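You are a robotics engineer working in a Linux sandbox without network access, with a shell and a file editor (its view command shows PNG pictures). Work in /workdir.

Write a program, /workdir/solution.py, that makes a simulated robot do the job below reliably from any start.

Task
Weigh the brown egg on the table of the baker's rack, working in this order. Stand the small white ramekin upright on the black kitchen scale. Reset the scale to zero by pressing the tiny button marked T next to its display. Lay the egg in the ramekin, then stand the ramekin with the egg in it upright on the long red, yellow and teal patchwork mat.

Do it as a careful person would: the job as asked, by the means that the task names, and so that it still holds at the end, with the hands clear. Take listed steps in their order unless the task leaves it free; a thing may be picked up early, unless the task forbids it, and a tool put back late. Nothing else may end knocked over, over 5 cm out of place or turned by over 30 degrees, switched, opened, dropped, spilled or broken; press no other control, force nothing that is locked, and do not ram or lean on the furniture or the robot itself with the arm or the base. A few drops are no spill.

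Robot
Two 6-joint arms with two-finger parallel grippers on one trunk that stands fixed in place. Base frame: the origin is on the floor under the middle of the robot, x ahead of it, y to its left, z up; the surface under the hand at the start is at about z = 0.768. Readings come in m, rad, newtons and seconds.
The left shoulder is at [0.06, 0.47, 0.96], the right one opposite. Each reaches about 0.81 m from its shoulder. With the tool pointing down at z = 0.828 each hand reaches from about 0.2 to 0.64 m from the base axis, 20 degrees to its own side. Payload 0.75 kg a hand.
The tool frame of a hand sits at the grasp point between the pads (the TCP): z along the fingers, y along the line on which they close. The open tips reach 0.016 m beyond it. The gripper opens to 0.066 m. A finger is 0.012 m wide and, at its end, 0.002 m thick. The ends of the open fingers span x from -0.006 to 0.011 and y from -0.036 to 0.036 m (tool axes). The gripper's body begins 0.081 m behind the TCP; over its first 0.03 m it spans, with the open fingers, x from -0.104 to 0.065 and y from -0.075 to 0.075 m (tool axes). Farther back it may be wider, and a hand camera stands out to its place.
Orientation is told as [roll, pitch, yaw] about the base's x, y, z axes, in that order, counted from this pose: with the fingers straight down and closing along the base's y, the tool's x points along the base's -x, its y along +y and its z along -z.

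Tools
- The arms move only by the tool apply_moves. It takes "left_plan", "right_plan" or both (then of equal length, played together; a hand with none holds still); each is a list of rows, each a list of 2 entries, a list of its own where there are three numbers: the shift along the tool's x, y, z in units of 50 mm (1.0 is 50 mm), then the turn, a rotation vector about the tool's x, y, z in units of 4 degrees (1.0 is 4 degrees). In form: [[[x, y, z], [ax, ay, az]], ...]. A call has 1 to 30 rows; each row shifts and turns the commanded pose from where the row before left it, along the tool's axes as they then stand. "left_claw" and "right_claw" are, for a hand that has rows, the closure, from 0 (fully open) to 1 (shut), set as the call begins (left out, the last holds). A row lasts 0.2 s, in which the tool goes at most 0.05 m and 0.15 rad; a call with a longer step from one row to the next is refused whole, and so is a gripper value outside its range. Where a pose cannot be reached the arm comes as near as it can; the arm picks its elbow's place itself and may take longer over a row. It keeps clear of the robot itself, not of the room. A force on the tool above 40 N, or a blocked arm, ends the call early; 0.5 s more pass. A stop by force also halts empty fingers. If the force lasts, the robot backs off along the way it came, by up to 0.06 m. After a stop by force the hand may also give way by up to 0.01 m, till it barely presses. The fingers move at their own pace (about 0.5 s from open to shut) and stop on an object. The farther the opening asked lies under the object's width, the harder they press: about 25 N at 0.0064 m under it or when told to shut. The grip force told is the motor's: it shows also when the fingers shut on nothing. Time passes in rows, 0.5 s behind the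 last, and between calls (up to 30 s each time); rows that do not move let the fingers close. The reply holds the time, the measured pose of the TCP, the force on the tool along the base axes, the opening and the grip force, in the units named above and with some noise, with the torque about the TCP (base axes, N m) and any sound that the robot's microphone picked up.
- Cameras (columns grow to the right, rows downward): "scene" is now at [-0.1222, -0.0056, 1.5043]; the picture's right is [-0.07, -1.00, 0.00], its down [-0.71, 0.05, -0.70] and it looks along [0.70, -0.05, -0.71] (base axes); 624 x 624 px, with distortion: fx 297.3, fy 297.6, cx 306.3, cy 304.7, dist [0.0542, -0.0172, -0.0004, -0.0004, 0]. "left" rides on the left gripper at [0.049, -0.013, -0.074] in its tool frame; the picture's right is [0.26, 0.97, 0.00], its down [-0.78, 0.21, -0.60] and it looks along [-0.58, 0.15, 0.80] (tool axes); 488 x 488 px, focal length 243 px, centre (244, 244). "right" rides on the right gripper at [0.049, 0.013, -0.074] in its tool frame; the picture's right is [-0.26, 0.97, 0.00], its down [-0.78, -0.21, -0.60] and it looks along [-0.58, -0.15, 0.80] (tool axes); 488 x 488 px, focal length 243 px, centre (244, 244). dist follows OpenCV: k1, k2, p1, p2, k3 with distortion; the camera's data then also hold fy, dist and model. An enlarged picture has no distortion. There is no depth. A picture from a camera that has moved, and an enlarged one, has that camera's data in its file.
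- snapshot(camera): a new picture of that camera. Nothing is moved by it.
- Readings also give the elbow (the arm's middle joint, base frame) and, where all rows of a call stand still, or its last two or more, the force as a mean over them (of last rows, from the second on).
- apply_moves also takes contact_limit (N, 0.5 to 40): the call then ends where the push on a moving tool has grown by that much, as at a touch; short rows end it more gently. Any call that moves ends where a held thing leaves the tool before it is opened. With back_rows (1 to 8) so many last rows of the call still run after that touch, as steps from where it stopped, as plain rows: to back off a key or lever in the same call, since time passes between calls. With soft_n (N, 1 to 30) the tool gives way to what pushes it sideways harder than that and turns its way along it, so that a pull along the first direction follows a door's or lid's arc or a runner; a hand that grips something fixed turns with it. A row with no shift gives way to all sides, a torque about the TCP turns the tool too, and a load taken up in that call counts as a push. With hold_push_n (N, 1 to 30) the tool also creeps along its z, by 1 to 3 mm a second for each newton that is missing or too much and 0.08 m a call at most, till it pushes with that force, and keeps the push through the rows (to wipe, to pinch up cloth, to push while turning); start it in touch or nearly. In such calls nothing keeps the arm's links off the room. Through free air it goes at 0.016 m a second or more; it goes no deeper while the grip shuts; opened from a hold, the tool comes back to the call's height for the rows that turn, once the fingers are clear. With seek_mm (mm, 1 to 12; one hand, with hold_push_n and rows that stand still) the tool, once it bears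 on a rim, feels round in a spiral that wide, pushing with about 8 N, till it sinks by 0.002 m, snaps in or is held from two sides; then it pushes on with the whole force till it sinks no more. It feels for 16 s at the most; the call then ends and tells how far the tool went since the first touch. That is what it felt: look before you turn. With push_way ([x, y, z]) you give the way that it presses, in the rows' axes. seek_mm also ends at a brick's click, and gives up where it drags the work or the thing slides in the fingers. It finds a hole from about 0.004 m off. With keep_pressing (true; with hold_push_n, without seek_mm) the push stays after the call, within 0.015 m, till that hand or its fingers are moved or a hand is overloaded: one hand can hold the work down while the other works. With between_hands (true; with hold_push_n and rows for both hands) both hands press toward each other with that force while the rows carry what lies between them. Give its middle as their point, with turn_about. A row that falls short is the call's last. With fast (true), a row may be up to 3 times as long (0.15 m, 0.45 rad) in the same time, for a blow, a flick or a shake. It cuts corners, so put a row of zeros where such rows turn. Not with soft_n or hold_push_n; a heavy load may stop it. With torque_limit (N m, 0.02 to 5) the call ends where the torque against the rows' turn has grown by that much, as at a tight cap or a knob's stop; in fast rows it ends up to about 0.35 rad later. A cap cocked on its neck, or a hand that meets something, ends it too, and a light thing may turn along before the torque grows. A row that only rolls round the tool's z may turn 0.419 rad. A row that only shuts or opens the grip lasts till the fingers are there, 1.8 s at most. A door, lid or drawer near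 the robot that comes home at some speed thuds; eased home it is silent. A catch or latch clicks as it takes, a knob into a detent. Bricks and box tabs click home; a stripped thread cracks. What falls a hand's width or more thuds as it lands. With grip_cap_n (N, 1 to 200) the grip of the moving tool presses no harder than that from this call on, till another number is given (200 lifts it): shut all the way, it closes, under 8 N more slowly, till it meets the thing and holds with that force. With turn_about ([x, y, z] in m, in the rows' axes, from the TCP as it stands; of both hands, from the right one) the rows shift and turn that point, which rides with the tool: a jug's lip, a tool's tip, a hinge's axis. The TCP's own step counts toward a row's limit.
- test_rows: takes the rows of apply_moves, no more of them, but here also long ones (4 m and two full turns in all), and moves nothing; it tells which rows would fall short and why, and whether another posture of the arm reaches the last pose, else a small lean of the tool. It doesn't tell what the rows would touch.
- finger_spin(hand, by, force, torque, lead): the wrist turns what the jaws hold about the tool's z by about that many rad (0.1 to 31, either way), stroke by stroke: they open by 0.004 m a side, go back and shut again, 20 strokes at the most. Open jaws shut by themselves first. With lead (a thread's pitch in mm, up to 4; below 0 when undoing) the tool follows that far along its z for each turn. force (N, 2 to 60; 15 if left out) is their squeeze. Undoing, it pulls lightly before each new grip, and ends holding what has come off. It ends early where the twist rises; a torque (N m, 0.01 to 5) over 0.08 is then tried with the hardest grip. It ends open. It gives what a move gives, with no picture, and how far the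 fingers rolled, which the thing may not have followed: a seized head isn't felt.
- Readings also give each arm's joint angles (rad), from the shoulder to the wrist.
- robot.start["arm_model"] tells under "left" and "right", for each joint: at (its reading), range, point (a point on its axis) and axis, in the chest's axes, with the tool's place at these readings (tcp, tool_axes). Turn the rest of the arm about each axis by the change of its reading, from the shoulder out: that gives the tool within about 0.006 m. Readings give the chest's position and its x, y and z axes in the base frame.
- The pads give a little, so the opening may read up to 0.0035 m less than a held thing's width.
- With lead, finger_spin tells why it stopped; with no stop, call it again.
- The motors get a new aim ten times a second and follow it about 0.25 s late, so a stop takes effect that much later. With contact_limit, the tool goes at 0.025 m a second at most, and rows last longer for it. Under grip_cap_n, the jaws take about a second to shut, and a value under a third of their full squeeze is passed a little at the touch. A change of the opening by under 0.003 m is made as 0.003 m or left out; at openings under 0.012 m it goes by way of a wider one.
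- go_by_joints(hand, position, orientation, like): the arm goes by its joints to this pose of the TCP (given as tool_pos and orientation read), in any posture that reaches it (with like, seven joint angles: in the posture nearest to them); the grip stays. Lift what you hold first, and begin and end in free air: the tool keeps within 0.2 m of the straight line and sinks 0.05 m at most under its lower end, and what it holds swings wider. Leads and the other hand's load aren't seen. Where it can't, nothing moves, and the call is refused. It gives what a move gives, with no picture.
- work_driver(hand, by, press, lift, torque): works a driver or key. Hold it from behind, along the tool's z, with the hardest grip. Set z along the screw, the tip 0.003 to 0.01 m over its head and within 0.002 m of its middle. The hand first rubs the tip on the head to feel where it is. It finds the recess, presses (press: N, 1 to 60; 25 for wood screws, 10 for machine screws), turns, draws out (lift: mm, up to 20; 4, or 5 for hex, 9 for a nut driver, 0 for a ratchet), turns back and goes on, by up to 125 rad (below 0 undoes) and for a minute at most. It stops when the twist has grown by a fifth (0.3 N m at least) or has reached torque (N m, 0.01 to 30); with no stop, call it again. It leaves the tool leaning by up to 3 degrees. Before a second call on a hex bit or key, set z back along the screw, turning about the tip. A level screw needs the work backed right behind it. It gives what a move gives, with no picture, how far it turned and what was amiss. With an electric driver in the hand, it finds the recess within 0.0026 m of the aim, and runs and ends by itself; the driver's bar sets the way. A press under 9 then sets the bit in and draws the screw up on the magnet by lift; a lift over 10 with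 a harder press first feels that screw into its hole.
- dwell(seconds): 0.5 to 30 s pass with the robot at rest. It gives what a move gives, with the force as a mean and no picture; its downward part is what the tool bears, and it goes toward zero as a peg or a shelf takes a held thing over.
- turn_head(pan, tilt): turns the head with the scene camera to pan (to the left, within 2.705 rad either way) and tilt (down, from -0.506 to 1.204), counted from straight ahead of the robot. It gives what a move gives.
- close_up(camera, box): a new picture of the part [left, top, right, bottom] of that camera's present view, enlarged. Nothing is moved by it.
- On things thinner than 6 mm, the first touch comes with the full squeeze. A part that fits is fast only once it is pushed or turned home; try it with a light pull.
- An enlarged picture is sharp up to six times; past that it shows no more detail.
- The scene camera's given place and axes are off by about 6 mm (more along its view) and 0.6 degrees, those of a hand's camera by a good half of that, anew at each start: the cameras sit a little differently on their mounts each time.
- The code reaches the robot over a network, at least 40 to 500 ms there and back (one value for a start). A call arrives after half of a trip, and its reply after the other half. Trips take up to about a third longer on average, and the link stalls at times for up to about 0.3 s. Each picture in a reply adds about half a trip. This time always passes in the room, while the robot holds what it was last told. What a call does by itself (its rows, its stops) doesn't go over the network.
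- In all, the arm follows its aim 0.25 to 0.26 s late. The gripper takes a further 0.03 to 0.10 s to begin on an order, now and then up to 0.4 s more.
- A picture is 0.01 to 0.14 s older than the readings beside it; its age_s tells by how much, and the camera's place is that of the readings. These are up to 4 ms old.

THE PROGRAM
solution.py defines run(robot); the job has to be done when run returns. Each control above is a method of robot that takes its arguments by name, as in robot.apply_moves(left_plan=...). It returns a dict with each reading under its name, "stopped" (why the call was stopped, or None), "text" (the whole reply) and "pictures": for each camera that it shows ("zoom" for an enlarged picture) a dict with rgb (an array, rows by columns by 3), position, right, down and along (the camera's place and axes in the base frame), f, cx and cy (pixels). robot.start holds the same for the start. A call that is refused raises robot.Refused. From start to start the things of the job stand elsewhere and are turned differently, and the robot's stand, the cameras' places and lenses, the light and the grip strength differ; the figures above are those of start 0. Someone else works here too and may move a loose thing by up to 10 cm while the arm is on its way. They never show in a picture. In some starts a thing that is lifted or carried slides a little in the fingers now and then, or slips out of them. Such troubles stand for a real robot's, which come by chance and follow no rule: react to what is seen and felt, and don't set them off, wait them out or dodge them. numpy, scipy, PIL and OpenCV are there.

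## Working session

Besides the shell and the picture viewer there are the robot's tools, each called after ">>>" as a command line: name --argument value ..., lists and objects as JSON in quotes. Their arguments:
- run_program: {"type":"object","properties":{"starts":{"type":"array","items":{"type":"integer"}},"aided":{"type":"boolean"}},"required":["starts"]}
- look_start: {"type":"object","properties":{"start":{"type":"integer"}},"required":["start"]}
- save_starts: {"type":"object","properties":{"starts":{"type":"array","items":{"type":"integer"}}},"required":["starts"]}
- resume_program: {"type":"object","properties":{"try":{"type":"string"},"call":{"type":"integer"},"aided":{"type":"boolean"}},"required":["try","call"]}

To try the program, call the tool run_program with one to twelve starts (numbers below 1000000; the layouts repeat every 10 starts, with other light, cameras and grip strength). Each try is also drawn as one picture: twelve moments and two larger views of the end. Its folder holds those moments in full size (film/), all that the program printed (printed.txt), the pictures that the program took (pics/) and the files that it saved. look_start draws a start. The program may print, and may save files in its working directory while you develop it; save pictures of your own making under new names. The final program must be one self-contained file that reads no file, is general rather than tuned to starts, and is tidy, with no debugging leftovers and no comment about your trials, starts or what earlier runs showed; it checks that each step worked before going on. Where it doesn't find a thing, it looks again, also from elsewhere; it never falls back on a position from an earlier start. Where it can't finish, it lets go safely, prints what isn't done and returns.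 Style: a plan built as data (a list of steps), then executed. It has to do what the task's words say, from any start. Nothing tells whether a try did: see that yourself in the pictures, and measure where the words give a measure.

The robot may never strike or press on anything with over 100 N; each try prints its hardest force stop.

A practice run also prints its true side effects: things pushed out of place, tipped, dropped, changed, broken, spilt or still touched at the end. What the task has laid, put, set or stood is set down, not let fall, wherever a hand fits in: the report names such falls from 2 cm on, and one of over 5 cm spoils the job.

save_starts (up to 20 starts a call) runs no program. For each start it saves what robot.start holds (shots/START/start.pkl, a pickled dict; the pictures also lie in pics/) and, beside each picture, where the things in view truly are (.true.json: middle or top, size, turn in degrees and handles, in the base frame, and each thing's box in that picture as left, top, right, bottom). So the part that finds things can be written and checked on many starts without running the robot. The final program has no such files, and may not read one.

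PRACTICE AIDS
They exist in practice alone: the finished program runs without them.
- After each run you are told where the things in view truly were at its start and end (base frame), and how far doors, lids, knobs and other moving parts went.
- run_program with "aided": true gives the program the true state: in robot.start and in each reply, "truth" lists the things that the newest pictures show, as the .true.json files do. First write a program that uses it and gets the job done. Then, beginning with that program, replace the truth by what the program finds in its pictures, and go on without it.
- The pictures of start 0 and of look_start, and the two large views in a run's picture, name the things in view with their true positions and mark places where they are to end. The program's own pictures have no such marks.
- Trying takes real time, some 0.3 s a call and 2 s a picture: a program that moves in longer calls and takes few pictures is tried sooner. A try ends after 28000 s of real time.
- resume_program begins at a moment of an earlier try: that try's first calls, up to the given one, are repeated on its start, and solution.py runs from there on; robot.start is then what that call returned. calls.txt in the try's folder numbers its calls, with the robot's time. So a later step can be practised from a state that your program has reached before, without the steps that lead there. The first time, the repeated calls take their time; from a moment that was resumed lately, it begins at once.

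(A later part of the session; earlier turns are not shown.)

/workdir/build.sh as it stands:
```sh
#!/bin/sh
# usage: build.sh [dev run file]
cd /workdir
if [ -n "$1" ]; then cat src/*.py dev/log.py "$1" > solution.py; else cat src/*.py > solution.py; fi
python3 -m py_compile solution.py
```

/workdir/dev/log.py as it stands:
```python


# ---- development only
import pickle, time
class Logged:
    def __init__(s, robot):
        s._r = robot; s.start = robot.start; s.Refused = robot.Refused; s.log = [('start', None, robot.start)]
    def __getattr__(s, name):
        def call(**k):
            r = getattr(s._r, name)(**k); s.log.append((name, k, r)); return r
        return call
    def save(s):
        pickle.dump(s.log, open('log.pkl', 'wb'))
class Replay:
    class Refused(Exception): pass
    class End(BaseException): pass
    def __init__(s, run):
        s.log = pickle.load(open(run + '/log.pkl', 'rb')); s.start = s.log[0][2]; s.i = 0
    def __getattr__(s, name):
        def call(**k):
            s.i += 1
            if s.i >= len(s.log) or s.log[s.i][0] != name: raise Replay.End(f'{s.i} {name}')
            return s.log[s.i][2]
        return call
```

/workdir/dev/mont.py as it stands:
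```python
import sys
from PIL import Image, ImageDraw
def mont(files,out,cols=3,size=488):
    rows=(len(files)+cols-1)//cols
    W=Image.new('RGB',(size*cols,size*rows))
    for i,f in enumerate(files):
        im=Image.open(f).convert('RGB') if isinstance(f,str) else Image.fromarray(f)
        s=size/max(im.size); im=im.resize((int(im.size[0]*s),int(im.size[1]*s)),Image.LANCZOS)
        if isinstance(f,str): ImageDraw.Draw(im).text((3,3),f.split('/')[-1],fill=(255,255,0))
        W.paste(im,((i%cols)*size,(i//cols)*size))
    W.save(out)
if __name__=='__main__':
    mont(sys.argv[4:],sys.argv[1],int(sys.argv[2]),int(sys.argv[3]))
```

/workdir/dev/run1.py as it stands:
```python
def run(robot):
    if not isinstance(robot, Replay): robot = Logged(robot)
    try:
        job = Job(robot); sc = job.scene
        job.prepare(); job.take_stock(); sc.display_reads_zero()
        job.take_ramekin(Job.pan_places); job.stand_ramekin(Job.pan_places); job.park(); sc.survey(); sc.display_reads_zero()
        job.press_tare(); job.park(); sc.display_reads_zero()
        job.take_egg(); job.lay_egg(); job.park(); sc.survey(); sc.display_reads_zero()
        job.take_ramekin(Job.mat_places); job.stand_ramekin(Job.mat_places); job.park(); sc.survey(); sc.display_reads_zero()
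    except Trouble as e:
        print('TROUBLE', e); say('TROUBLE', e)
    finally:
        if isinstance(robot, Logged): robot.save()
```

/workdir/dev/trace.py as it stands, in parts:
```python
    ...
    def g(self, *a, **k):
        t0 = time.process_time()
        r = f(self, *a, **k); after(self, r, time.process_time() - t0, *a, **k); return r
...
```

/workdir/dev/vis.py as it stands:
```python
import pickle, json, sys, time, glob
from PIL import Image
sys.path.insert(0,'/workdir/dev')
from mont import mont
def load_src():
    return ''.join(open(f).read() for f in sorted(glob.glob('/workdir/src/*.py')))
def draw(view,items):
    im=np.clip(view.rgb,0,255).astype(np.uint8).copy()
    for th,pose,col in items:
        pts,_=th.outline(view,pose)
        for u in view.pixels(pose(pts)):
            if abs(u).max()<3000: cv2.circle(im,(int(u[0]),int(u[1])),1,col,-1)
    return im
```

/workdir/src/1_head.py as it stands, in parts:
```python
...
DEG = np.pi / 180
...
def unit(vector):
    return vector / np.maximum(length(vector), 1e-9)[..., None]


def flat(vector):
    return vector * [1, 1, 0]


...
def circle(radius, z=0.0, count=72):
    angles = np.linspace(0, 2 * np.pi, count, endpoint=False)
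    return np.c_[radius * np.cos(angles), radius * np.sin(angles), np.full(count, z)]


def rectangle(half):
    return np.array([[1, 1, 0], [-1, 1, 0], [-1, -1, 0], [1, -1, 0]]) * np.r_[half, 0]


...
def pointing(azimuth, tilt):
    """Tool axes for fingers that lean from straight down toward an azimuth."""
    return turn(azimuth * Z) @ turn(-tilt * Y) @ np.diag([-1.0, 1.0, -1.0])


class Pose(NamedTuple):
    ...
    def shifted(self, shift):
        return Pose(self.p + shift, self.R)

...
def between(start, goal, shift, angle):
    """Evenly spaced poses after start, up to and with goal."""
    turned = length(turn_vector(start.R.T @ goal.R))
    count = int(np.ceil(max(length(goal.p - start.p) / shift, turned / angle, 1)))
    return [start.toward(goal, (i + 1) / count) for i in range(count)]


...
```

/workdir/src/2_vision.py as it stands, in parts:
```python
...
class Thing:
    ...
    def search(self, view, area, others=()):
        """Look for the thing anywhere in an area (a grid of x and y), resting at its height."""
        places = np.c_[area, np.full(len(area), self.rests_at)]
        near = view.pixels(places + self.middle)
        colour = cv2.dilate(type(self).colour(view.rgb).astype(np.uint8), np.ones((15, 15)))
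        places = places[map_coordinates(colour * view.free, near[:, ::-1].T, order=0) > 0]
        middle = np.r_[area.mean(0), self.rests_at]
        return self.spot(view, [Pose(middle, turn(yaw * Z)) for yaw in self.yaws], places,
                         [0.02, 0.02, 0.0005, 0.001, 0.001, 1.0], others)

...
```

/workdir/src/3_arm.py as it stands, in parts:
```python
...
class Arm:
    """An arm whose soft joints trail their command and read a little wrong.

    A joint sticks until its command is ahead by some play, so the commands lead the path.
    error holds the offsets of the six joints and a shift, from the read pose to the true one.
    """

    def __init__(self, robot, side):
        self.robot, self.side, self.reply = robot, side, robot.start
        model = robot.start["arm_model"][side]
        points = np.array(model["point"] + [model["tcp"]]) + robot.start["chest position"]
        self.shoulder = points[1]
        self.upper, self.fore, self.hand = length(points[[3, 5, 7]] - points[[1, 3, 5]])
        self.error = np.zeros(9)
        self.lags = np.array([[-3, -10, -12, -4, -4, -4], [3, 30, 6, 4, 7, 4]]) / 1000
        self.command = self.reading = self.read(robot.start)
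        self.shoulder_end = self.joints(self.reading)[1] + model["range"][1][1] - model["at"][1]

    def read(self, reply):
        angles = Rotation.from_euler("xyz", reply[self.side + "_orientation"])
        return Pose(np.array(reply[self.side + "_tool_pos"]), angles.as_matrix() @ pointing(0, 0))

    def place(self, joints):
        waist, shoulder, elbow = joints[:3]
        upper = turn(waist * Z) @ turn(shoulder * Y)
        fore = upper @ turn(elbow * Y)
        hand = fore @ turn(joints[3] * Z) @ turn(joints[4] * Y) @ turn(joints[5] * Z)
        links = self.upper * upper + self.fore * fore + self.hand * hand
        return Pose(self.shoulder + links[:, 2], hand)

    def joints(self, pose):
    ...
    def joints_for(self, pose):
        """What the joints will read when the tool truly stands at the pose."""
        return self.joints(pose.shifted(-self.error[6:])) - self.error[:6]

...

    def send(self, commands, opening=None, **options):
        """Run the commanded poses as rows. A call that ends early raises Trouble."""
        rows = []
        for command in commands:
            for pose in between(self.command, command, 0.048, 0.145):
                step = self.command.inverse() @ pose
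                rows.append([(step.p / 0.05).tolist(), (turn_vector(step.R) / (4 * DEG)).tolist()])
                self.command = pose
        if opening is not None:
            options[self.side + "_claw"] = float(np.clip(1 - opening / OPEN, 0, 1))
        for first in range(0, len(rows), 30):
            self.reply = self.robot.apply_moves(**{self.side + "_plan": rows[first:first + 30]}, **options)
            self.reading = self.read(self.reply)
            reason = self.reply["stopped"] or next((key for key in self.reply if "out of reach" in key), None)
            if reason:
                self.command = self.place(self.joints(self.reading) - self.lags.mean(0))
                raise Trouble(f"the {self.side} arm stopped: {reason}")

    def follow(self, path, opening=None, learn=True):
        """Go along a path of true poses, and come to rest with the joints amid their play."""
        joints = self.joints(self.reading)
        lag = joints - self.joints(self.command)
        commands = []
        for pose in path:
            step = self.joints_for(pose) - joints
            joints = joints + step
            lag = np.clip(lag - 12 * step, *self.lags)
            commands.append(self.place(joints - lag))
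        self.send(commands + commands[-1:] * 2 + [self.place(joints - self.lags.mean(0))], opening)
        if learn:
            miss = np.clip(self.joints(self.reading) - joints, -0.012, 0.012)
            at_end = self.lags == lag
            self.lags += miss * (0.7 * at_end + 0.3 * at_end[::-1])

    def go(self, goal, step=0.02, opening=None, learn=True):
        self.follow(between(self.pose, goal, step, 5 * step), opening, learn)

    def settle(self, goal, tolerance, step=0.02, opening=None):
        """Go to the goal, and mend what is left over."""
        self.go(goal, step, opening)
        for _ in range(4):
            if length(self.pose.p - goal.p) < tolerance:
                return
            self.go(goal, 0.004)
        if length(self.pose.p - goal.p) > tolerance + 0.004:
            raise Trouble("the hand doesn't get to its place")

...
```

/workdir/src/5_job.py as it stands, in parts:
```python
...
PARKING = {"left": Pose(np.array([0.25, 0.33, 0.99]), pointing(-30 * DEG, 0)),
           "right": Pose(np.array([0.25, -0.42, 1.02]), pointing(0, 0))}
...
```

View /workdir/m0.png

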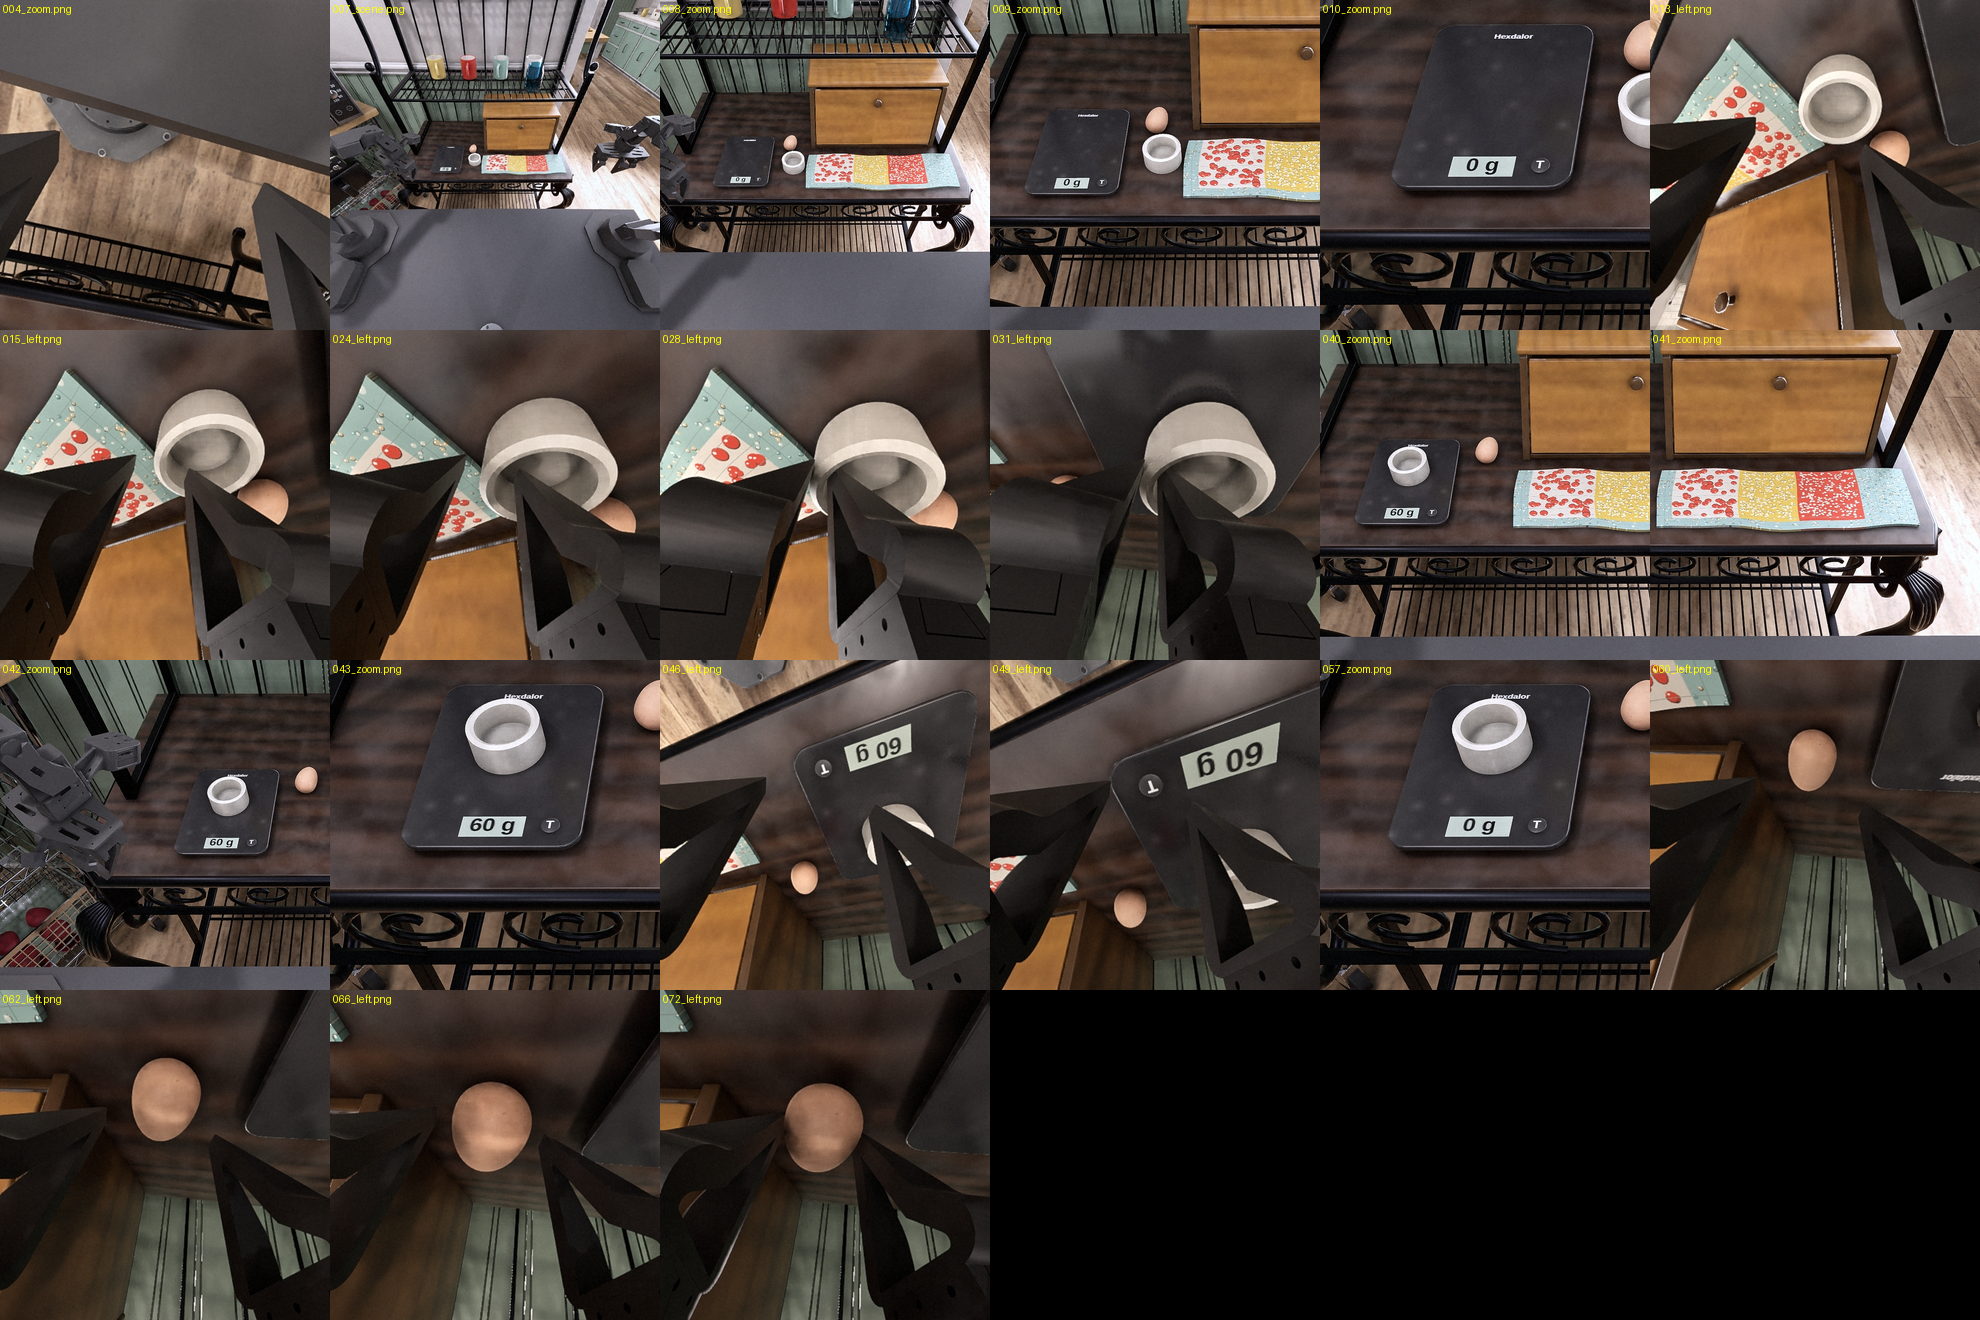

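```bash
cd /workdir && sed -i 's/\[0.02, 0.02, 0.0005, 0.001, 0.001, 1.0\], others)/[0.02, 0.02, 0.015, 0.001, 0.001, 1.0], others)/' src/2_vision.py && cat > dev/run2.py <<'E'
def run(robot):
    rng = np.random.default_rng(1); arm = Arm(robot, 'left'); out = []
    Arm(robot, 'right').go(PARKING['right'], 0.035)
    for p, az, tilt in [([0.36, 0.12, 0.88], -50, 5), ([0.42, -0.03, 0.87], -54, 20), ([0.41, -0.15, 0.88], -60, 45)]:
        goal = Pose(np.array(p), pointing(az * DEG, tilt * DEG)); q0 = arm.joints(goal)
        arm.send(between(arm.command, goal, 0.03, 0.1))
        def note(kind): out.append((kind, arm.joints(arm.command), arm.joints(arm.reading), arm.reply['left_force'], arm.reply['left_wrist_torque'], arm.reply['time']))
        note('go')
        amp = np.array([8, 36, 20, 12, 14, 10]) / 1000
        for i in range(44):
            q = q0 + amp * np.sin(2 * np.pi * i / np.array([9, 14, 11, 7, 13, 8])) if i < 28 else q0 + amp * rng.uniform(-1, 1, 6)
            arm.send([arm.place(q)] * (1 if i % 2 else 3)); note('step')
            if i % 7 == 3:
                arm.send([arm.command] * 2); note('hold')
                arm.send([arm.command] * 10); note('hold')
    pickle.dump(out, open('id.pkl', 'wb'))
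E
./build.sh dev/run2.py
```

```text
(no output)
```

>>> run_program --starts '[0,8]'

```text
start 0: the program ran to its end; ended at 222 s after 172 calls; force stops 0; side effects: none; picture: runs/007_start0/film.png
truly, at the start (base frame, m): ramekin middle [0.506, 0.101, 0.787], turned -1.0 degrees; kitchen scale pan top [0.538, 0.26, 0.788], turned -90.0 degrees; kitchen scale tare button middle [0.434, 0.205, 0.789], slid to -0.0 (shut 0.0, open 0.002); hen egg middle [0.595, 0.117, 0.791], turned -16.0 degrees; quilted table mat middle [0.481, -0.183, 0.773], its own corners [[0.552, -0.424, 0.773], [0.551, 0.052, 0.773], [0.413, 0.058, 0.773], [0.414, -0.419, 0.773]], 100% lying open; bread box door middle [0.614, -0.165, 0.882], turned to -0.0 degrees (shut 0.0, open 92.0); kitchen scale middle [0.52, 0.26, 0.779], turned -90.0 degrees; blue canning jar middle [0.665, -0.2, 1.181], turned 90.0 degrees
truly, at the end (base frame, m): ramekin middle [0.506, 0.101, 0.787], turned -1.0 degrees; kitchen scale pan top [0.538, 0.26, 0.788], turned -90.0 degrees; kitchen scale tare button middle [0.434, 0.205, 0.789], slid to -0.0 (shut 0.0, open 0.002); hen egg middle [0.595, 0.117, 0.791], turned -16.0 degrees; quilted table mat middle [0.481, -0.183, 0.773], its own corners [[0.552, -0.424, 0.773], [0.551, 0.052, 0.773], [0.413, 0.058, 0.773], [0.414, -0.419, 0.773]], 100% lying open; bread box door middle [0.614, -0.165, 0.882], turned to -0.0 degrees (shut 0.0, open 92.0); bread box middle [0.739, -0.165, 0.884], turned -90.0 degrees; blue canning jar middle [0.665, -0.2, 1.181], turned 90.0 degrees; kitchen scale middle [0.52, 0.26, 0.779], turned -90.0 degrees
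truly, parts that move: kitchen scale tare button slides from 0 (shut) to 2 (open) mm: -0 at the start, -0 to -0 on the way, -0 at the end; bread box door turns from 0 (shut) to 92 (open) degrees: -0 at the start, -0 to -0 on the way, -0 at the end

start 8: the program ran to its end; ended at 201 s after 172 calls; force stops 0; side effects: none; picture: runs/007_start8/film.png
truly, at the start (base frame, m): ramekin middle [0.461, 0.071, 0.787], turned 180.0 degrees; kitchen scale pan top [0.538, 0.21, 0.788], turned -90.0 degrees; kitchen scale tare button middle [0.434, 0.155, 0.789], slid to -0.0 (shut 0.0, open 0.002); hen egg middle [0.622, 0.076, 0.791], turned 8.0 degrees; quilted table mat middle [0.481, -0.232, 0.773], its own corners [[0.553, -0.474, 0.773], [0.551, 0.003, 0.773], [0.413, 0.008, 0.773], [0.414, -0.469, 0.773]], 100% lying open; kitchen scale middle [0.52, 0.21, 0.779], turned -90.0 degrees; bread box door middle [0.614, -0.215, 0.882], turned to -0.0 degrees (shut 0.0, open 92.0); blue canning jar middle [0.665, -0.25, 1.181], turned 90.0 degrees
truly, at the end (base frame, m): ramekin middle [0.461, 0.071, 0.787], turned 180.0 degrees; kitchen scale pan top [0.538, 0.21, 0.788], turned -90.0 degrees; kitchen scale tare button middle [0.434, 0.155, 0.789], slid to -0.0 (shut 0.0, open 0.002); hen egg middle [0.622, 0.076, 0.791], turned 8.0 degrees; quilted table mat middle [0.481, -0.232, 0.773], its own corners [[0.553, -0.474, 0.773], [0.551, 0.003, 0.773], [0.413, 0.008, 0.773], [0.414, -0.469, 0.773]], 100% lying open; bread box door middle [0.614, -0.215, 0.882], turned to -0.0 degrees (shut 0.0, open 92.0); bread box middle [0.739, -0.215, 0.884], turned -90.0 degrees; kitchen scale middle [0.52, 0.21, 0.779], turned -90.0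 degrees; blue canning jar middle [0.665, -0.25, 1.181], turned 90.0 degrees
truly, parts that move: kitchen scale tare button slides from 0 (shut) to 2 (open) mm: -0 at the start, -0 to -0 on the way, -0 at the end; bread box door turns from 0 (shut) to 92 (open) degrees: -0 at the start, -0 to -0 on the way, -0 at the end
```

```bash
cd /workdir && python3 -c "import matplotlib" ; cat > t.py <<'E'
import pickle,numpy as np,cv2
W,H=330,250; img=np.full((H*6,W*6,3),255,np.uint8)
for r,run in enumerate(['007_start0','007_start8']):
    D=pickle.load(open(f'runs/{run}/id.pkl','rb')); g=[i for i,d in enumerate(D) if d[0]=='go']+[len(D)]
    for k in range(3):
        S=D[g[k]:g[k+1]]; c=np.array([d[1] for d in S]); m=np.array([d[2] for d in S]); q0=c[0]
        for j in range(6):
            amp=[8,36,20,12,14,10][j]*1.5/1000; x0,y0=j*W+W//2,(r*3+k)*H+H//2
            P=np.c_[x0+(c[:,j]-q0[j])/amp*W/2,y0-(m[:,j]-q0[j])/amp*H/2].astype(int)
            cv2.line(img,(x0-W//2,y0+H//2),(x0+W//2,y0-H//2),(200,200,200)); cv2.rectangle(img,(x0-W//2,y0-H//2),(x0+W//2,y0+H//2),(0,0,0))
            for i in range(1,len(P)):
                late=i>36
                cv2.line(img,tuple(P[i-1].tolist()),tuple(P[i].tolist()),(0,0,255) if S[i][0]=='hold' else (200,220,200) if late else (255,0,0),2 if S[i][0]=='hold' else 1); cv2.circle(img,tuple(P[i].tolist()),2,(0,140,0) if late else (0,0,0),-1)
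            lag=(m-c)[:,j]*1000
            cv2.putText(img,f'j{j} lag {lag.min():.0f}..{lag.max():.0f} box {amp*1000:.0f}',(x0-W//2+4,y0-H//2+14),0,0.45,(0,0,0))
cv2.imwrite('m0.png',img)
E
python3 t.py
```

```text
Traceback (most recent call last):
  File "<string>", line 1, in <module>
    import matplotlib
ModuleNotFoundError: No module named 'matplotlib'
```

View /workdir/m0.png

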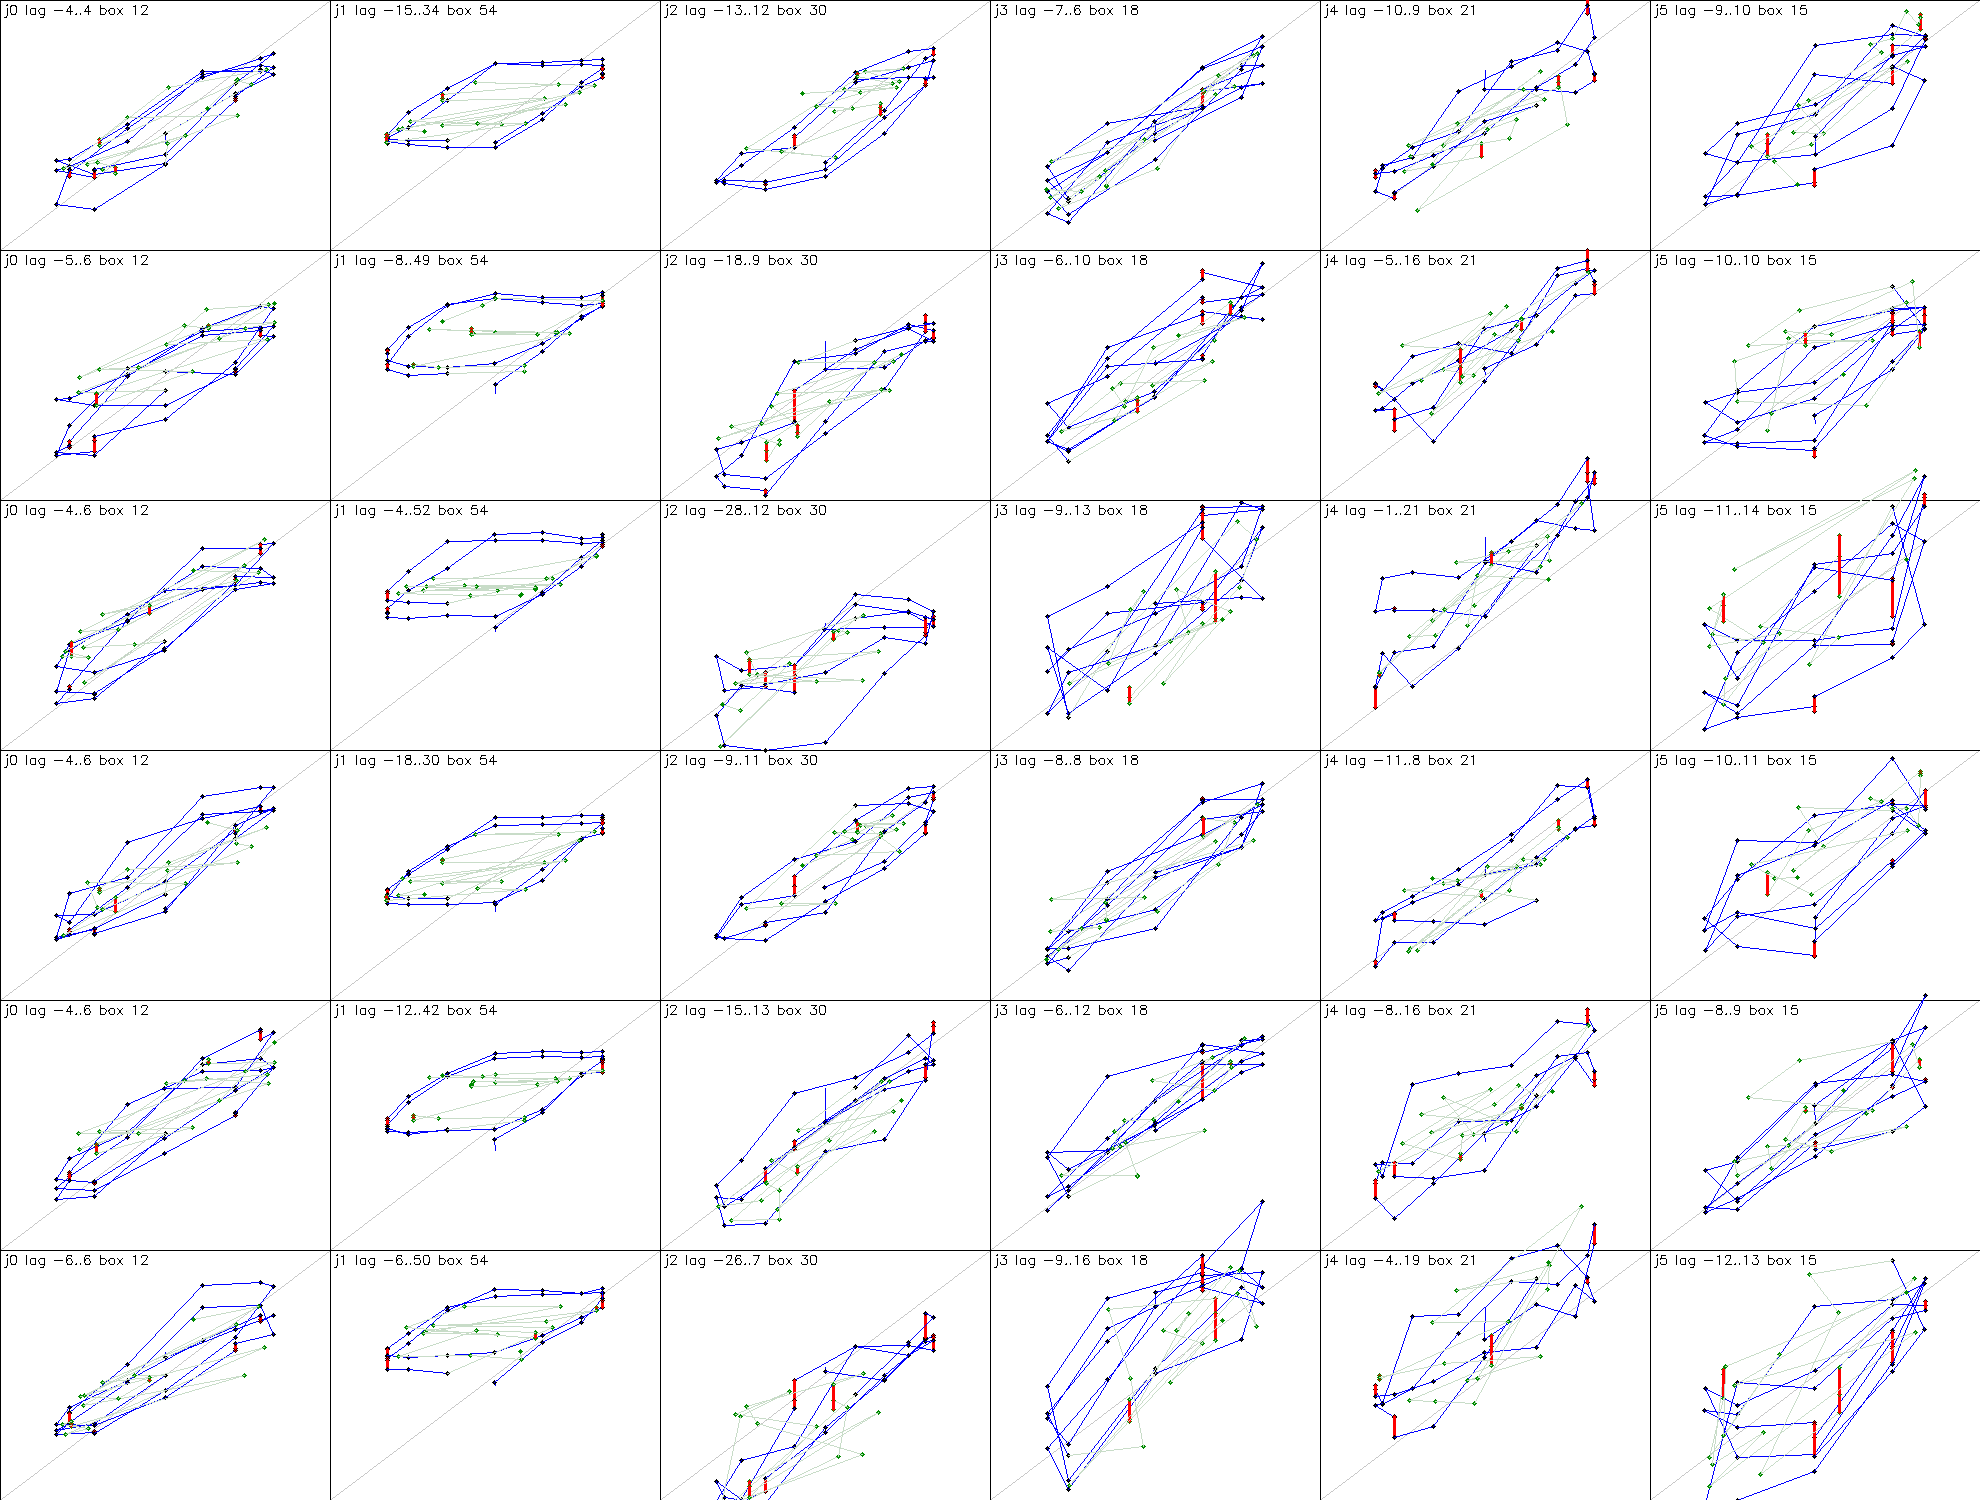

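```bash
cd /workdir && cat > dev/run2.py <<'E'
def run(robot):
    arm = Arm(robot, 'left'); out = []
    Arm(robot, 'right').go(PARKING['right'], 0.035)
    goal = Pose(np.array([0.46, 0.05, 0.87]), pointing(-46 * DEG, 25 * DEG))
    arm.go(goal.shifted(0.03 * Z), 0.03); arm.go(goal)
    def note(kind, r): out.append((kind, arm.joints(arm.command), arm.joints(arm.read(r)), arm.read(r).p, r['left_force'], r['left_joint angles'], r['time']))
    for i in range(14): note('dwell', robot.dwell(seconds=0.5))
    for i in range(14): arm.send([arm.command]); note('row1', arm.reply)
    for i in range(8): note('dwell', robot.dwell(seconds=2))
    for i in range(8): arm.send([arm.command] * 10); note('row10', arm.reply)
    pickle.dump(out, open('id.pkl', 'wb'))
E
./build.sh dev/run2.py
```

```text
(no output)
```

>>> run_program --starts '[0]'

```text
start 0: the program ran to its end; ended at 80 s after 47 calls; force stops 0; side effects: none; picture: runs/008_start0/film.png
truly, at the start (base frame, m): ramekin middle [0.506, 0.101, 0.787], turned -1.0 degrees; kitchen scale pan top [0.538, 0.26, 0.788], turned -90.0 degrees; kitchen scale tare button middle [0.434, 0.205, 0.789], slid to -0.0 (shut 0.0, open 0.002); hen egg middle [0.595, 0.117, 0.791], turned -16.0 degrees; quilted table mat middle [0.481, -0.183, 0.773], its own corners [[0.552, -0.424, 0.773], [0.551, 0.052, 0.773], [0.413, 0.058, 0.773], [0.414, -0.419, 0.773]], 100% lying open; bread box door middle [0.614, -0.165, 0.882], turned to -0.0 degrees (shut 0.0, open 92.0); kitchen scale middle [0.52, 0.26, 0.779], turned -90.0 degrees; blue canning jar middle [0.665, -0.2, 1.181], turned 90.0 degrees
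truly, at the end (base frame, m): ramekin middle [0.506, 0.101, 0.787], turned -1.0 degrees; kitchen scale pan top [0.538, 0.26, 0.788], turned -90.0 degrees; kitchen scale tare button middle [0.434, 0.205, 0.789], slid to -0.0 (shut 0.0, open 0.002); hen egg middle [0.595, 0.117, 0.791], turned -16.0 degrees; quilted table mat middle [0.481, -0.183, 0.773], its own corners [[0.552, -0.424, 0.773], [0.551, 0.052, 0.773], [0.413, 0.058, 0.773], [0.414, -0.419, 0.773]], 100% lying open; kitchen scale middle [0.52, 0.26, 0.779], turned -90.0 degrees; bread box door middle [0.614, -0.165, 0.882], turned to -0.0 degrees (shut 0.0, open 92.0); bread box middle [0.739, -0.165, 0.884], turned -90.0 degrees; blue canning jar middle [0.665, -0.2, 1.181], turned 90.0 degrees
truly, parts that move: kitchen scale tare button slides from 0 (shut) to 2 (open) mm: -0 at the start, -0 to -0 on the way, -0 at the end; bread box door turns from 0 (shut) to 92 (open) degrees: -0 at the start, -0 to -0 on the way, -0 at the end
```

```bash
cd /workdir && python3 - <<'E'
import pickle,numpy as np,glob
np.set_printoptions(suppress=True,linewidth=200,precision=1)
D=pickle.load(open(sorted(glob.glob('runs/*/id.pkl'))[-1],'rb'))
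for d in D: print(d[0],d[6],((d[2]-d[1])*1000).round(),(d[3]-D[0][3])*1000,d[4])
E
```

```text
dwell 9.4 [ 2. 12. -3. -1.  1.  3.] [0. 0. 0.] [5.1, -4.6, 0.6]
dwell 10.6 [ 2. 12. -2. -2.  1.  4.] [-0.1  0.   0. ] [4.1, -5.7, 0.1]
dwell 11.7 [ 2. 12. -2. -2.  1.  4.] [-0.1  0.   0. ] [4.6, -4.7, 0.4]
dwell 12.9 [ 2. 12. -2. -2.  1.  4.] [-0.2  0.   0. ] [4.1, -4.3, -1.6]
dwell 14.2 [ 2. 12. -2. -2.  1.  4.] [-0.2  0.   0. ] [3.8, -3.5, -0.1]
dwell 15.3 [ 1. 11. -2. -2.  1.  4.] [-0.3  0.   0. ] [3.9, -4.4, 0.4]
dwell 16.5 [ 1. 11. -2. -2.  1.  4.] [-0.3  0.   0.1] [3.0, -4.1, -0.6]
dwell 17.7 [ 2. 11. -1. -2. -1.  5.] [-0.3  0.   0.1] [2.6, -2.8, -1.0]
dwell 18.9 [ 2. 11. -1. -2. -1.  5.] [-0.3  0.   0.1] [1.9, -2.9, 0.3]
dwell 20.0 [ 2. 11. -1. -2. -1.  5.] [-0.3  0.   0.1] [2.9, -2.1, 0.4]
dwell 21.2 [ 2. 11. -1. -2. -1.  5.] [-0.3  0.   0.2] [2.4, -1.3, -0.5]
dwell 22.4 [ 1. 11. -1. -2. -1.  5.] [-0.4 -0.1  0.2] [2.2, -2.3, -0.7]
dwell 23.6 [ 1. 11. -1. -2. -0.  5.] [-0.4 -0.1  0.3] [1.5, -2.3, 0.0]
dwell 24.8 [ 1. 11. -1. -2. -0.  5.] [-0.4 -0.1  0.3] [1.4, -2.0, -0.9]
row1 25.7 [ 1. 11. -1. -2. -0.  5.] [-0.4 -0.1  0.3] [1.9, -1.9, 0.2]
row1 26.6 [ 1. 10. -1. -2. -0.  5.] [-0.4 -0.1  0.4] [2.4, -1.9, -0.3]
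row1 27.5 [ 1. 10. -1. -2. -0.  5.] [-0.4 -0.1  0.4] [2.7, -1.8, 0.2]
row1 28.4 [ 1. 10. -1. -2. -0.  5.] [-0.4 -0.1  0.4] [1.4, -1.0, -0.9]
row1 29.2 [ 1. 11. -1. -2.  0.  5.] [-0.4 -0.2  0.5] [1.3, -1.1, 1.0]
row1 30.1 [ 1. 11. -1. -2.  0.  5.] [-0.4 -0.2  0.5] [2.3, -1.9, 0.0]
row1 31.0 [ 1.  9.  0. -2. -0.  4.] [-0.7 -0.1  0.6] [1.1, -0.9, -0.1]
row1 31.9 [ 1.  9.  0. -2. -0.  4.] [-0.7 -0.1  0.6] [1.8, -1.3, -0.8]
row1 32.8 [ 1.  9.  2. -2. -3.  4.] [-0.7 -0.1  0.6] [1.0, -0.9, -1.2]
row1 33.7 [ 1.  8.  2. -2. -3.  4.] [-0.7 -0.1  0.7] [1.3, -2.1, -0.7]
row1 34.5 [ 1.  8.  2. -2. -3.  4.] [-0.7 -0.1  0.7] [1.6, -1.4, -0.9]
row1 35.4 [ 1.  8.  2. -2. -3.  4.] [-0.7 -0.1  0.7] [1.3, -0.8, 0.1]
row1 36.3 [ 1.  8.  2. -2. -3.  4.] [-0.7 -0.1  0.8] [0.5, -1.5, -0.7]
row1 37.2 [ 1.  8.  2. -2. -3.  4.] [-0.7 -0.1  0.8] [1.1, -1.0, -0.7]
dwell 39.8 [ 1.  8.  2. -2. -3.  4.] [-0.7 -0.2  0.9] [0.5, -0.7, -0.2]
dwell 42.5 [ 1.  8.  2. -2. -2.  4.] [-0.7 -0.2  1. ] [0.0, -1.6, -0.5]
dwell 45.2 [ 1.  8.  1. -2. -2.  4.] [-0.7 -0.2  1.1] [1.0, -1.4, -0.2]
dwell 47.9 [ 1.  8.  1. -2. -2.  4.] [-0.6 -0.2  1.1] [0.7, -1.1, -0.1]
dwell 50.6 [ 1.  9. -1. -2. -1.  4.] [-0.5 -0.5  1.1] [1.5, -1.1, -0.2]
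dwell 53.3 [ 0.  9. -1. -0. -1.  1.] [-0.5 -0.5  1.2] [0.6, -0.4, -0.1]
dwell 56.0 [ 0.  9. -1. -0. -1.  1.] [-0.5 -0.5  1.3] [1.2, -1.0, 0.0]
dwell 58.6 [ 0.  8.  1. -0. -4.  0.] [-0.5 -0.5  1.3] [1.3, -0.4, 0.0]
row10 61.3 [ 0.  8.  1. -0. -4.  1.] [-0.5 -0.5  1.4] [0.8, -1.0, -0.3]
row10 64.0 [ 0.  8.  1. -0. -3.  1.] [-0.5 -0.5  1.5] [0.9, -1.3, 0.1]
row10 66.7 [ 0.  8.  1. -0. -3.  1.] [-0.5 -0.5  1.5] [0.4, 0.1, -0.2]
row10 69.4 [ 0.  8.  1. -0. -3.  1.] [-0.5 -0.5  1.6] [0.1, -1.2, -0.6]
row10 72.1 [ 0.  7.  2. -0. -4.  0.] [-0.7 -0.4  1.7] [0.9, 0.0, -0.8]
row10 74.8 [ 0.  7.  2. -0. -4.  0.] [-0.7 -0.4  1.7] [0.2, -0.4, -0.3]
row10 77.5 [ 0.  7.  2. -0. -3.  0.] [-0.7 -0.4  1.8] [-0.1, -0.9, 0.3]
row10 80.2 [ 0.  7.  2. -0. -3.  0.] [-0.7 -0.4  1.8] [0.4, 0.1, -0.5]
```

```bash
cd /workdir && cat > t.py <<'E'
exec(open('dev/vis.py').read()); exec(load_src())
from scipy.optimize import least_squares
np.set_printoptions(suppress=True,linewidth=200,precision=1)
class R: start=pickle.load(open('runs/006_start0/log.pkl','rb'))[0][2]
a=Arm(R,'left')
for r,run in enumerate(['007_start0','007_start8']):
    D=pickle.load(open(f'runs/{run}/id.pkl','rb')); g=[i for i,d in enumerate(D) if d[0]=='go']+[len(D)]
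    for k in range(3):
        S=D[g[k]:g[k+1]]; c=np.array([d[1] for d in S]); m=np.array([d[2] for d in S])
        def pred(x):
            lo,hi=x[:6]-abs(x[6:12]),x[:6]+abs(x[6:12]); return np.clip(m[:-1],c[1:]+lo,c[1:]+hi)
        s=least_squares(lambda x:(pred(x)-m[1:]).ravel()*1000,np.r_[(m-c).mean(0),(m-c).std(0)],x_scale=1e-3)
        P=pred(s.x); e=np.array([a.place(p).p-a.place(q).p for p,q in zip(P,m[1:])])*1000
        rad=unit(flat(a.place(c[0]).p-a.shoulder)); e=e@np.array([rad,np.cross(Z,rad),Z]).T
        print(c[0].round(2).tolist(),'sag',s.x[:6]*1000,'play',abs(s.x[6:])*1000,'res',(P-m[1:]).std(0)*1000,'mm rad/tan/z',e.std(0))
        if k==1 and r==0:
            for i in range(1,22): print(S[i][0],((c[i]-c[0])*1000).round(),((m[i]-m[i-1])*1000).round(),((m[i]-c[i])*1000).round(),e[i-1],S[i][3],S[i][4])
E
python3 t.py
```

```text
[-0.86, 0.61, 1.42, -0.0, 1.03, 0.01] sag [ 0.1  8.8 -0.8 -0.2  0.8  0.6] play [ 2.6 20.9  7.2  2.2  3.6  3.3] res [0.9 1.6 2.  2.2 2.9 2.6] mm rad/tan/z [0.6 0.4 0.7]
[-0.95, 0.99, 0.81, 0.0, 0.99, -0.01] sag [ 0.3 19.9 -5.   1.9  5.3 -0. ] play [ 3.2 24.3  6.9  3.1  2.6  4.9] res [1.2 1.8 3.4 2.6 3.4 2.8] mm rad/tan/z [0.7 0.7 1.1]
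step [ 0.  0.  0.  0. -0. -0.] [-0.  4. -7. -0.  1.  1.] [ 0. -4.  1.  2.  1. -5.] [-0.4  0.2 -0.3] [-15.2, 21.3, -0.7] [-0.19, -0.19, 0.01]
step [ 5. 16. 11.  9.  7.  7.] [-0. 14.  1.  7.  4.  6.] [-5. -6. -9. -1. -1. -6.] [-0.7  1.2 -0.8] [-0.5, 1.3, 3.5] [-0.24, -0.06, 0.07]
step [ 8. 28. 18. 12. 12. 10.] [ 4. 15.  6. -0.  8.  5.] [ -4.  -3. -10.  -4.   2.  -5.] [0.5 1.2 1.6] [-5.3, 7.2, 2.7] [-0.33, -0.11, 0.04]
step [ 7. 35. 20.  5. 14.  7.] [ 0.  4.  1.  1.  0. -1.] [ -3.  -6. -11.   4.  -0.  -2.] [-0.5 -0.1 -0.8] [1.1, -2.8, 4.8] [-0.08, -0.09, 0.05]
hold [ 7. 35. 20.  5. 14.  7.] [ 1.  1. -0. -2.  1.  3.] [ -2.  -5. -11.   2.   1.   0.] [-0.4  0.  -0.5] [0.1, -1.6, 3.9] [-0.04, -0.05, 0.03]
hold [ 7. 35. 20.  5. 14.  7.] [-0.  1.  2.  1.  1. -1.] [-3. -3. -9.  4.  2. -1.] [ 0.5 -0.1  1.2] [3.0, -6.1, 5.2] [0.09, 0.02, 0.07]
step [ 3. 35. 15. -5. 13. -0.] [-0. -1.  2. -5.  2. -7.] [ 1. -4. -3.  9.  5. -1.] [ 0.8 -0.4  0.3] [-10.3, 15.3, 0.0] [-0.18, -0.28, -0.05]
step [ -3.  28.   6. -12.   9.  -7.] [ -4.  -1.  -7. -14.  -1.  -1.] [ 3.  2. -1.  2.  8.  5.] [-0.9  0.9 -1.5] [-8.5, 13.4, -0.4] [0.1, -0.02, -0.07]
step [ -7.  16.  -6.  -9.   3. -10.] [ -2.   1.  -2.  -1. -13.  -1.] [ 5. 16.  9. -2.  0.  7.] [ 0.5 -0.5  2.6] [-6.2, 10.3, -3.2] [0.15, 0.05, -0.02]
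step [ -8.  -0. -15.  -0.  -3.  -7.] [ -0.   2. -22.   8.   2.  -2.] [ 6. 33. -4. -3.  9.  1.] [-1.1 -1.  -0.9] [-4.3, 7.7, -6.0] [-0.21, -0.09, -0.08]
step [ -5. -16. -20.   9.  -9.  -0.] [-1. -3. -5. 13. -2.  3.] [ 2. 46. -5.  0. 12. -3.] [-0.3  0.1 -0.4] [2.0, -0.7, -7.1] [0.23, 0.27, 0.03]
step [  0. -28. -18.  12. -13.   7.] [ -0. -10.  -2.   2.  -6.   8.] [-3. 49. -9. -0. 10. -2.] [ 0.2 -0.2  2. ] [-0.1, 0.4, -9.2] [-0.12, 0.02, 0.05]
step [  5. -35. -11.   5. -14.  10.] [ 3. -9. -1. -1.  1.  3.] [ -5.  46. -17.   5.  12.  -2.] [-0.3  1.1 -0.2] [9.2, -13.1, -5.8] [-0.05, 0.04, -0.02]
hold [  5. -35. -11.   5. -14.  10.] [ 0. -1.  0.  0. -0. -1.] [ -5.  46. -17.   6.  12.  -3.] [-0.4  0.9 -0.6] [7.9, -13.7, -5.6] [-0.1, 0.02, -0.01]
hold [  5. -35. -11.   5. -14.  10.] [ 0. -1. -1.  0.  1. -1.] [ -5.  45. -18.   6.  12.  -4.] [-0.7  0.8 -1.8] [9.1, -12.5, -5.4] [-0.01, 0.02, -0.01]
step [  8. -35.   0.  -5. -12.   7.] [  4.  -3.  18. -11.  -3.  -0.] [ -3.  41. -11.   5.   7.  -1.] [-0.2  0.2 -1.5] [18.1, -25.2, -3.1] [0.32, 0.11, -0.01]
step [  7. -28.  11. -12.  -7.  -0.] [-0. -3. 17. -4. -7. -3.] [-2. 32. -5.  8. -5.  3.] [ 0.1 -0.4  0.3] [14.1, -20.8, -3.0] [-0.1, -0.14, -0.05]
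step [  3. -16.  18.  -9.  -0.  -7.] [ -0.  -0.   2.  -3.  10. -10.] [  1.  19. -10.   2.  -1.   1.] [-0.3  0.8  0. ] [10.9, -14.1, 0.8] [-0.11, 0.0, 0.01]
step [ -3.  -0.  20.  -0.   7. -10.] [-4.  2.  0.  5. 11. -2.] [  3.   5. -12.  -2.   3.   2.] [0.3 0.2 1.2] [4.4, -5.5, 3.4] [-0.04, 0.1, 0.0]
step [-7. 16. 15.  9. 12. -7.] [-5.  9.  3. 12.  5. -0.] [ 2. -2. -4. -0.  4. -1.] [1.3 0.6 2.6] [-14.1, 20.8, 0.1] [-0.26, -0.12, -0.01]
step [-8. 28.  6. 12. 14. -0.] [-3. 11. -5.  7.  2.  0.] [ 0. -4.  0.  4.  4. -8.] [-0.1  0.8  0. ] [-13.8, 20.6, 1.1] [0.06, 0.16, 0.05]
[-1.06, 1.14, 0.65, 0.02, 0.56, -0.02] sag [ 1.1 22.  -8.5  1.5  8.9  0.4] play [ 2.7 23.7  9.7  3.5  3.5  4.2] res [1.1 2.2 4.3 5.5 4.1 5.4] mm rad/tan/z [0.8 0.7 1.5]
[-0.86, 0.61, 1.42, -0.0, 1.03, 0.01] sag [ 0.6  6.1  0.7 -0.  -0.8  0.3] play [ 2.4 20.6  6.3  3.   4.1  4.9] res [1.1 1.5 2.4 2.2 2.6 2.8] mm rad/tan/z [0.7 0.4 0.8]
[-0.95, 0.99, 0.81, 0.0, 0.99, -0.01] sag [ 0.6 15.1 -2.   1.7  2.2 -0. ] play [ 2.7 23.2  3.5  2.4  4.5  2.8] res [1.  1.6 4.5 2.8 3.2 2.8] mm rad/tan/z [0.8 0.5 1.2]
[-1.06, 1.14, 0.65, 0.02, 0.56, -0.02] sag [ 0.6 21.2 -9.4  4.   7.8 -0.8] play [ 2.5 22.8  5.3  3.1  4.8  2.4] res [1.2 2.6 5.5 5.3 4.2 5. ] mm rad/tan/z [0.9 0.6 1.9]
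```

```bash
cd /workdir && python3 - <<'E'
s=open('src/3_arm.py').read()
s=s.replace('''    def __init__(self, robot, side):
''','''    play = np.array([2.7, 22, 6.5, 2.5, 3.7, 3.5]) / 1000

    def __init__(self, robot, side):
''').replace('''to the true one.
    """

    play''','''to the true one.
    """
    play''')
s=s.replace("        self.lags = np.array([[-3, -10, -12, -4, -4, -4], [3, 30, 6, 4, 7, 4]]) / 1000\n","        self.bias = np.zeros(6)\n")
s=s.replace('''    def send(self''','''    def sag(self, joints):
        """How far the joints rest from their command when friction holds nothing."""
        _, shoulder, elbow, _, pitch, _ = joints
        return self.bias + [0, 0.028 * (shoulder - 0.35), 0.008 * (elbow - 1.45), 0,
                            0.011 * np.sin(shoulder + elbow + pitch), 0]

    def send(self''')
s=s.replace('''                self.command = self.place(self.joints(self.reading) - self.lags.mean(0))
''','''                joints = self.joints(self.reading)
                self.command = self.place(joints - self.sag(joints))
''')
a=s.index("        joints = self.joints(self.reading)\n        lag = ")
b=s.index("    def go(self")
s=s[:a]+'''        joints = self.joints(self.reading)
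        lead = self.joints(self.command) - joints + self.sag(joints)
        commands = []
        for pose in path:
            step = self.joints_for(pose) - joints
            joints = joints + step
            lead = np.clip(lead + step * self.play / 0.0012, -self.play, self.play)
            commands.append(self.place(joints - self.sag(joints) + lead))
        self.send(commands + commands[-1:] + [self.place(joints - self.sag(joints))], opening)
        if learn:
            miss = np.clip(self.joints(self.reading) - joints, -0.006, 0.006)
            self.bias += 0.35 * miss * (abs(lead) == self.play)

'''+s[b:]
s=s.replace("            self.go(goal, 0.004)\n","            self.go(Pose(goal.p, self.pose.R), 0.004)\n")
open('src/3_arm.py','w').write(s)
E
cat dev/trace.py dev/run1.py > dev/cur.py; ./build.sh dev/cur.py
```

```text
(no output)
```

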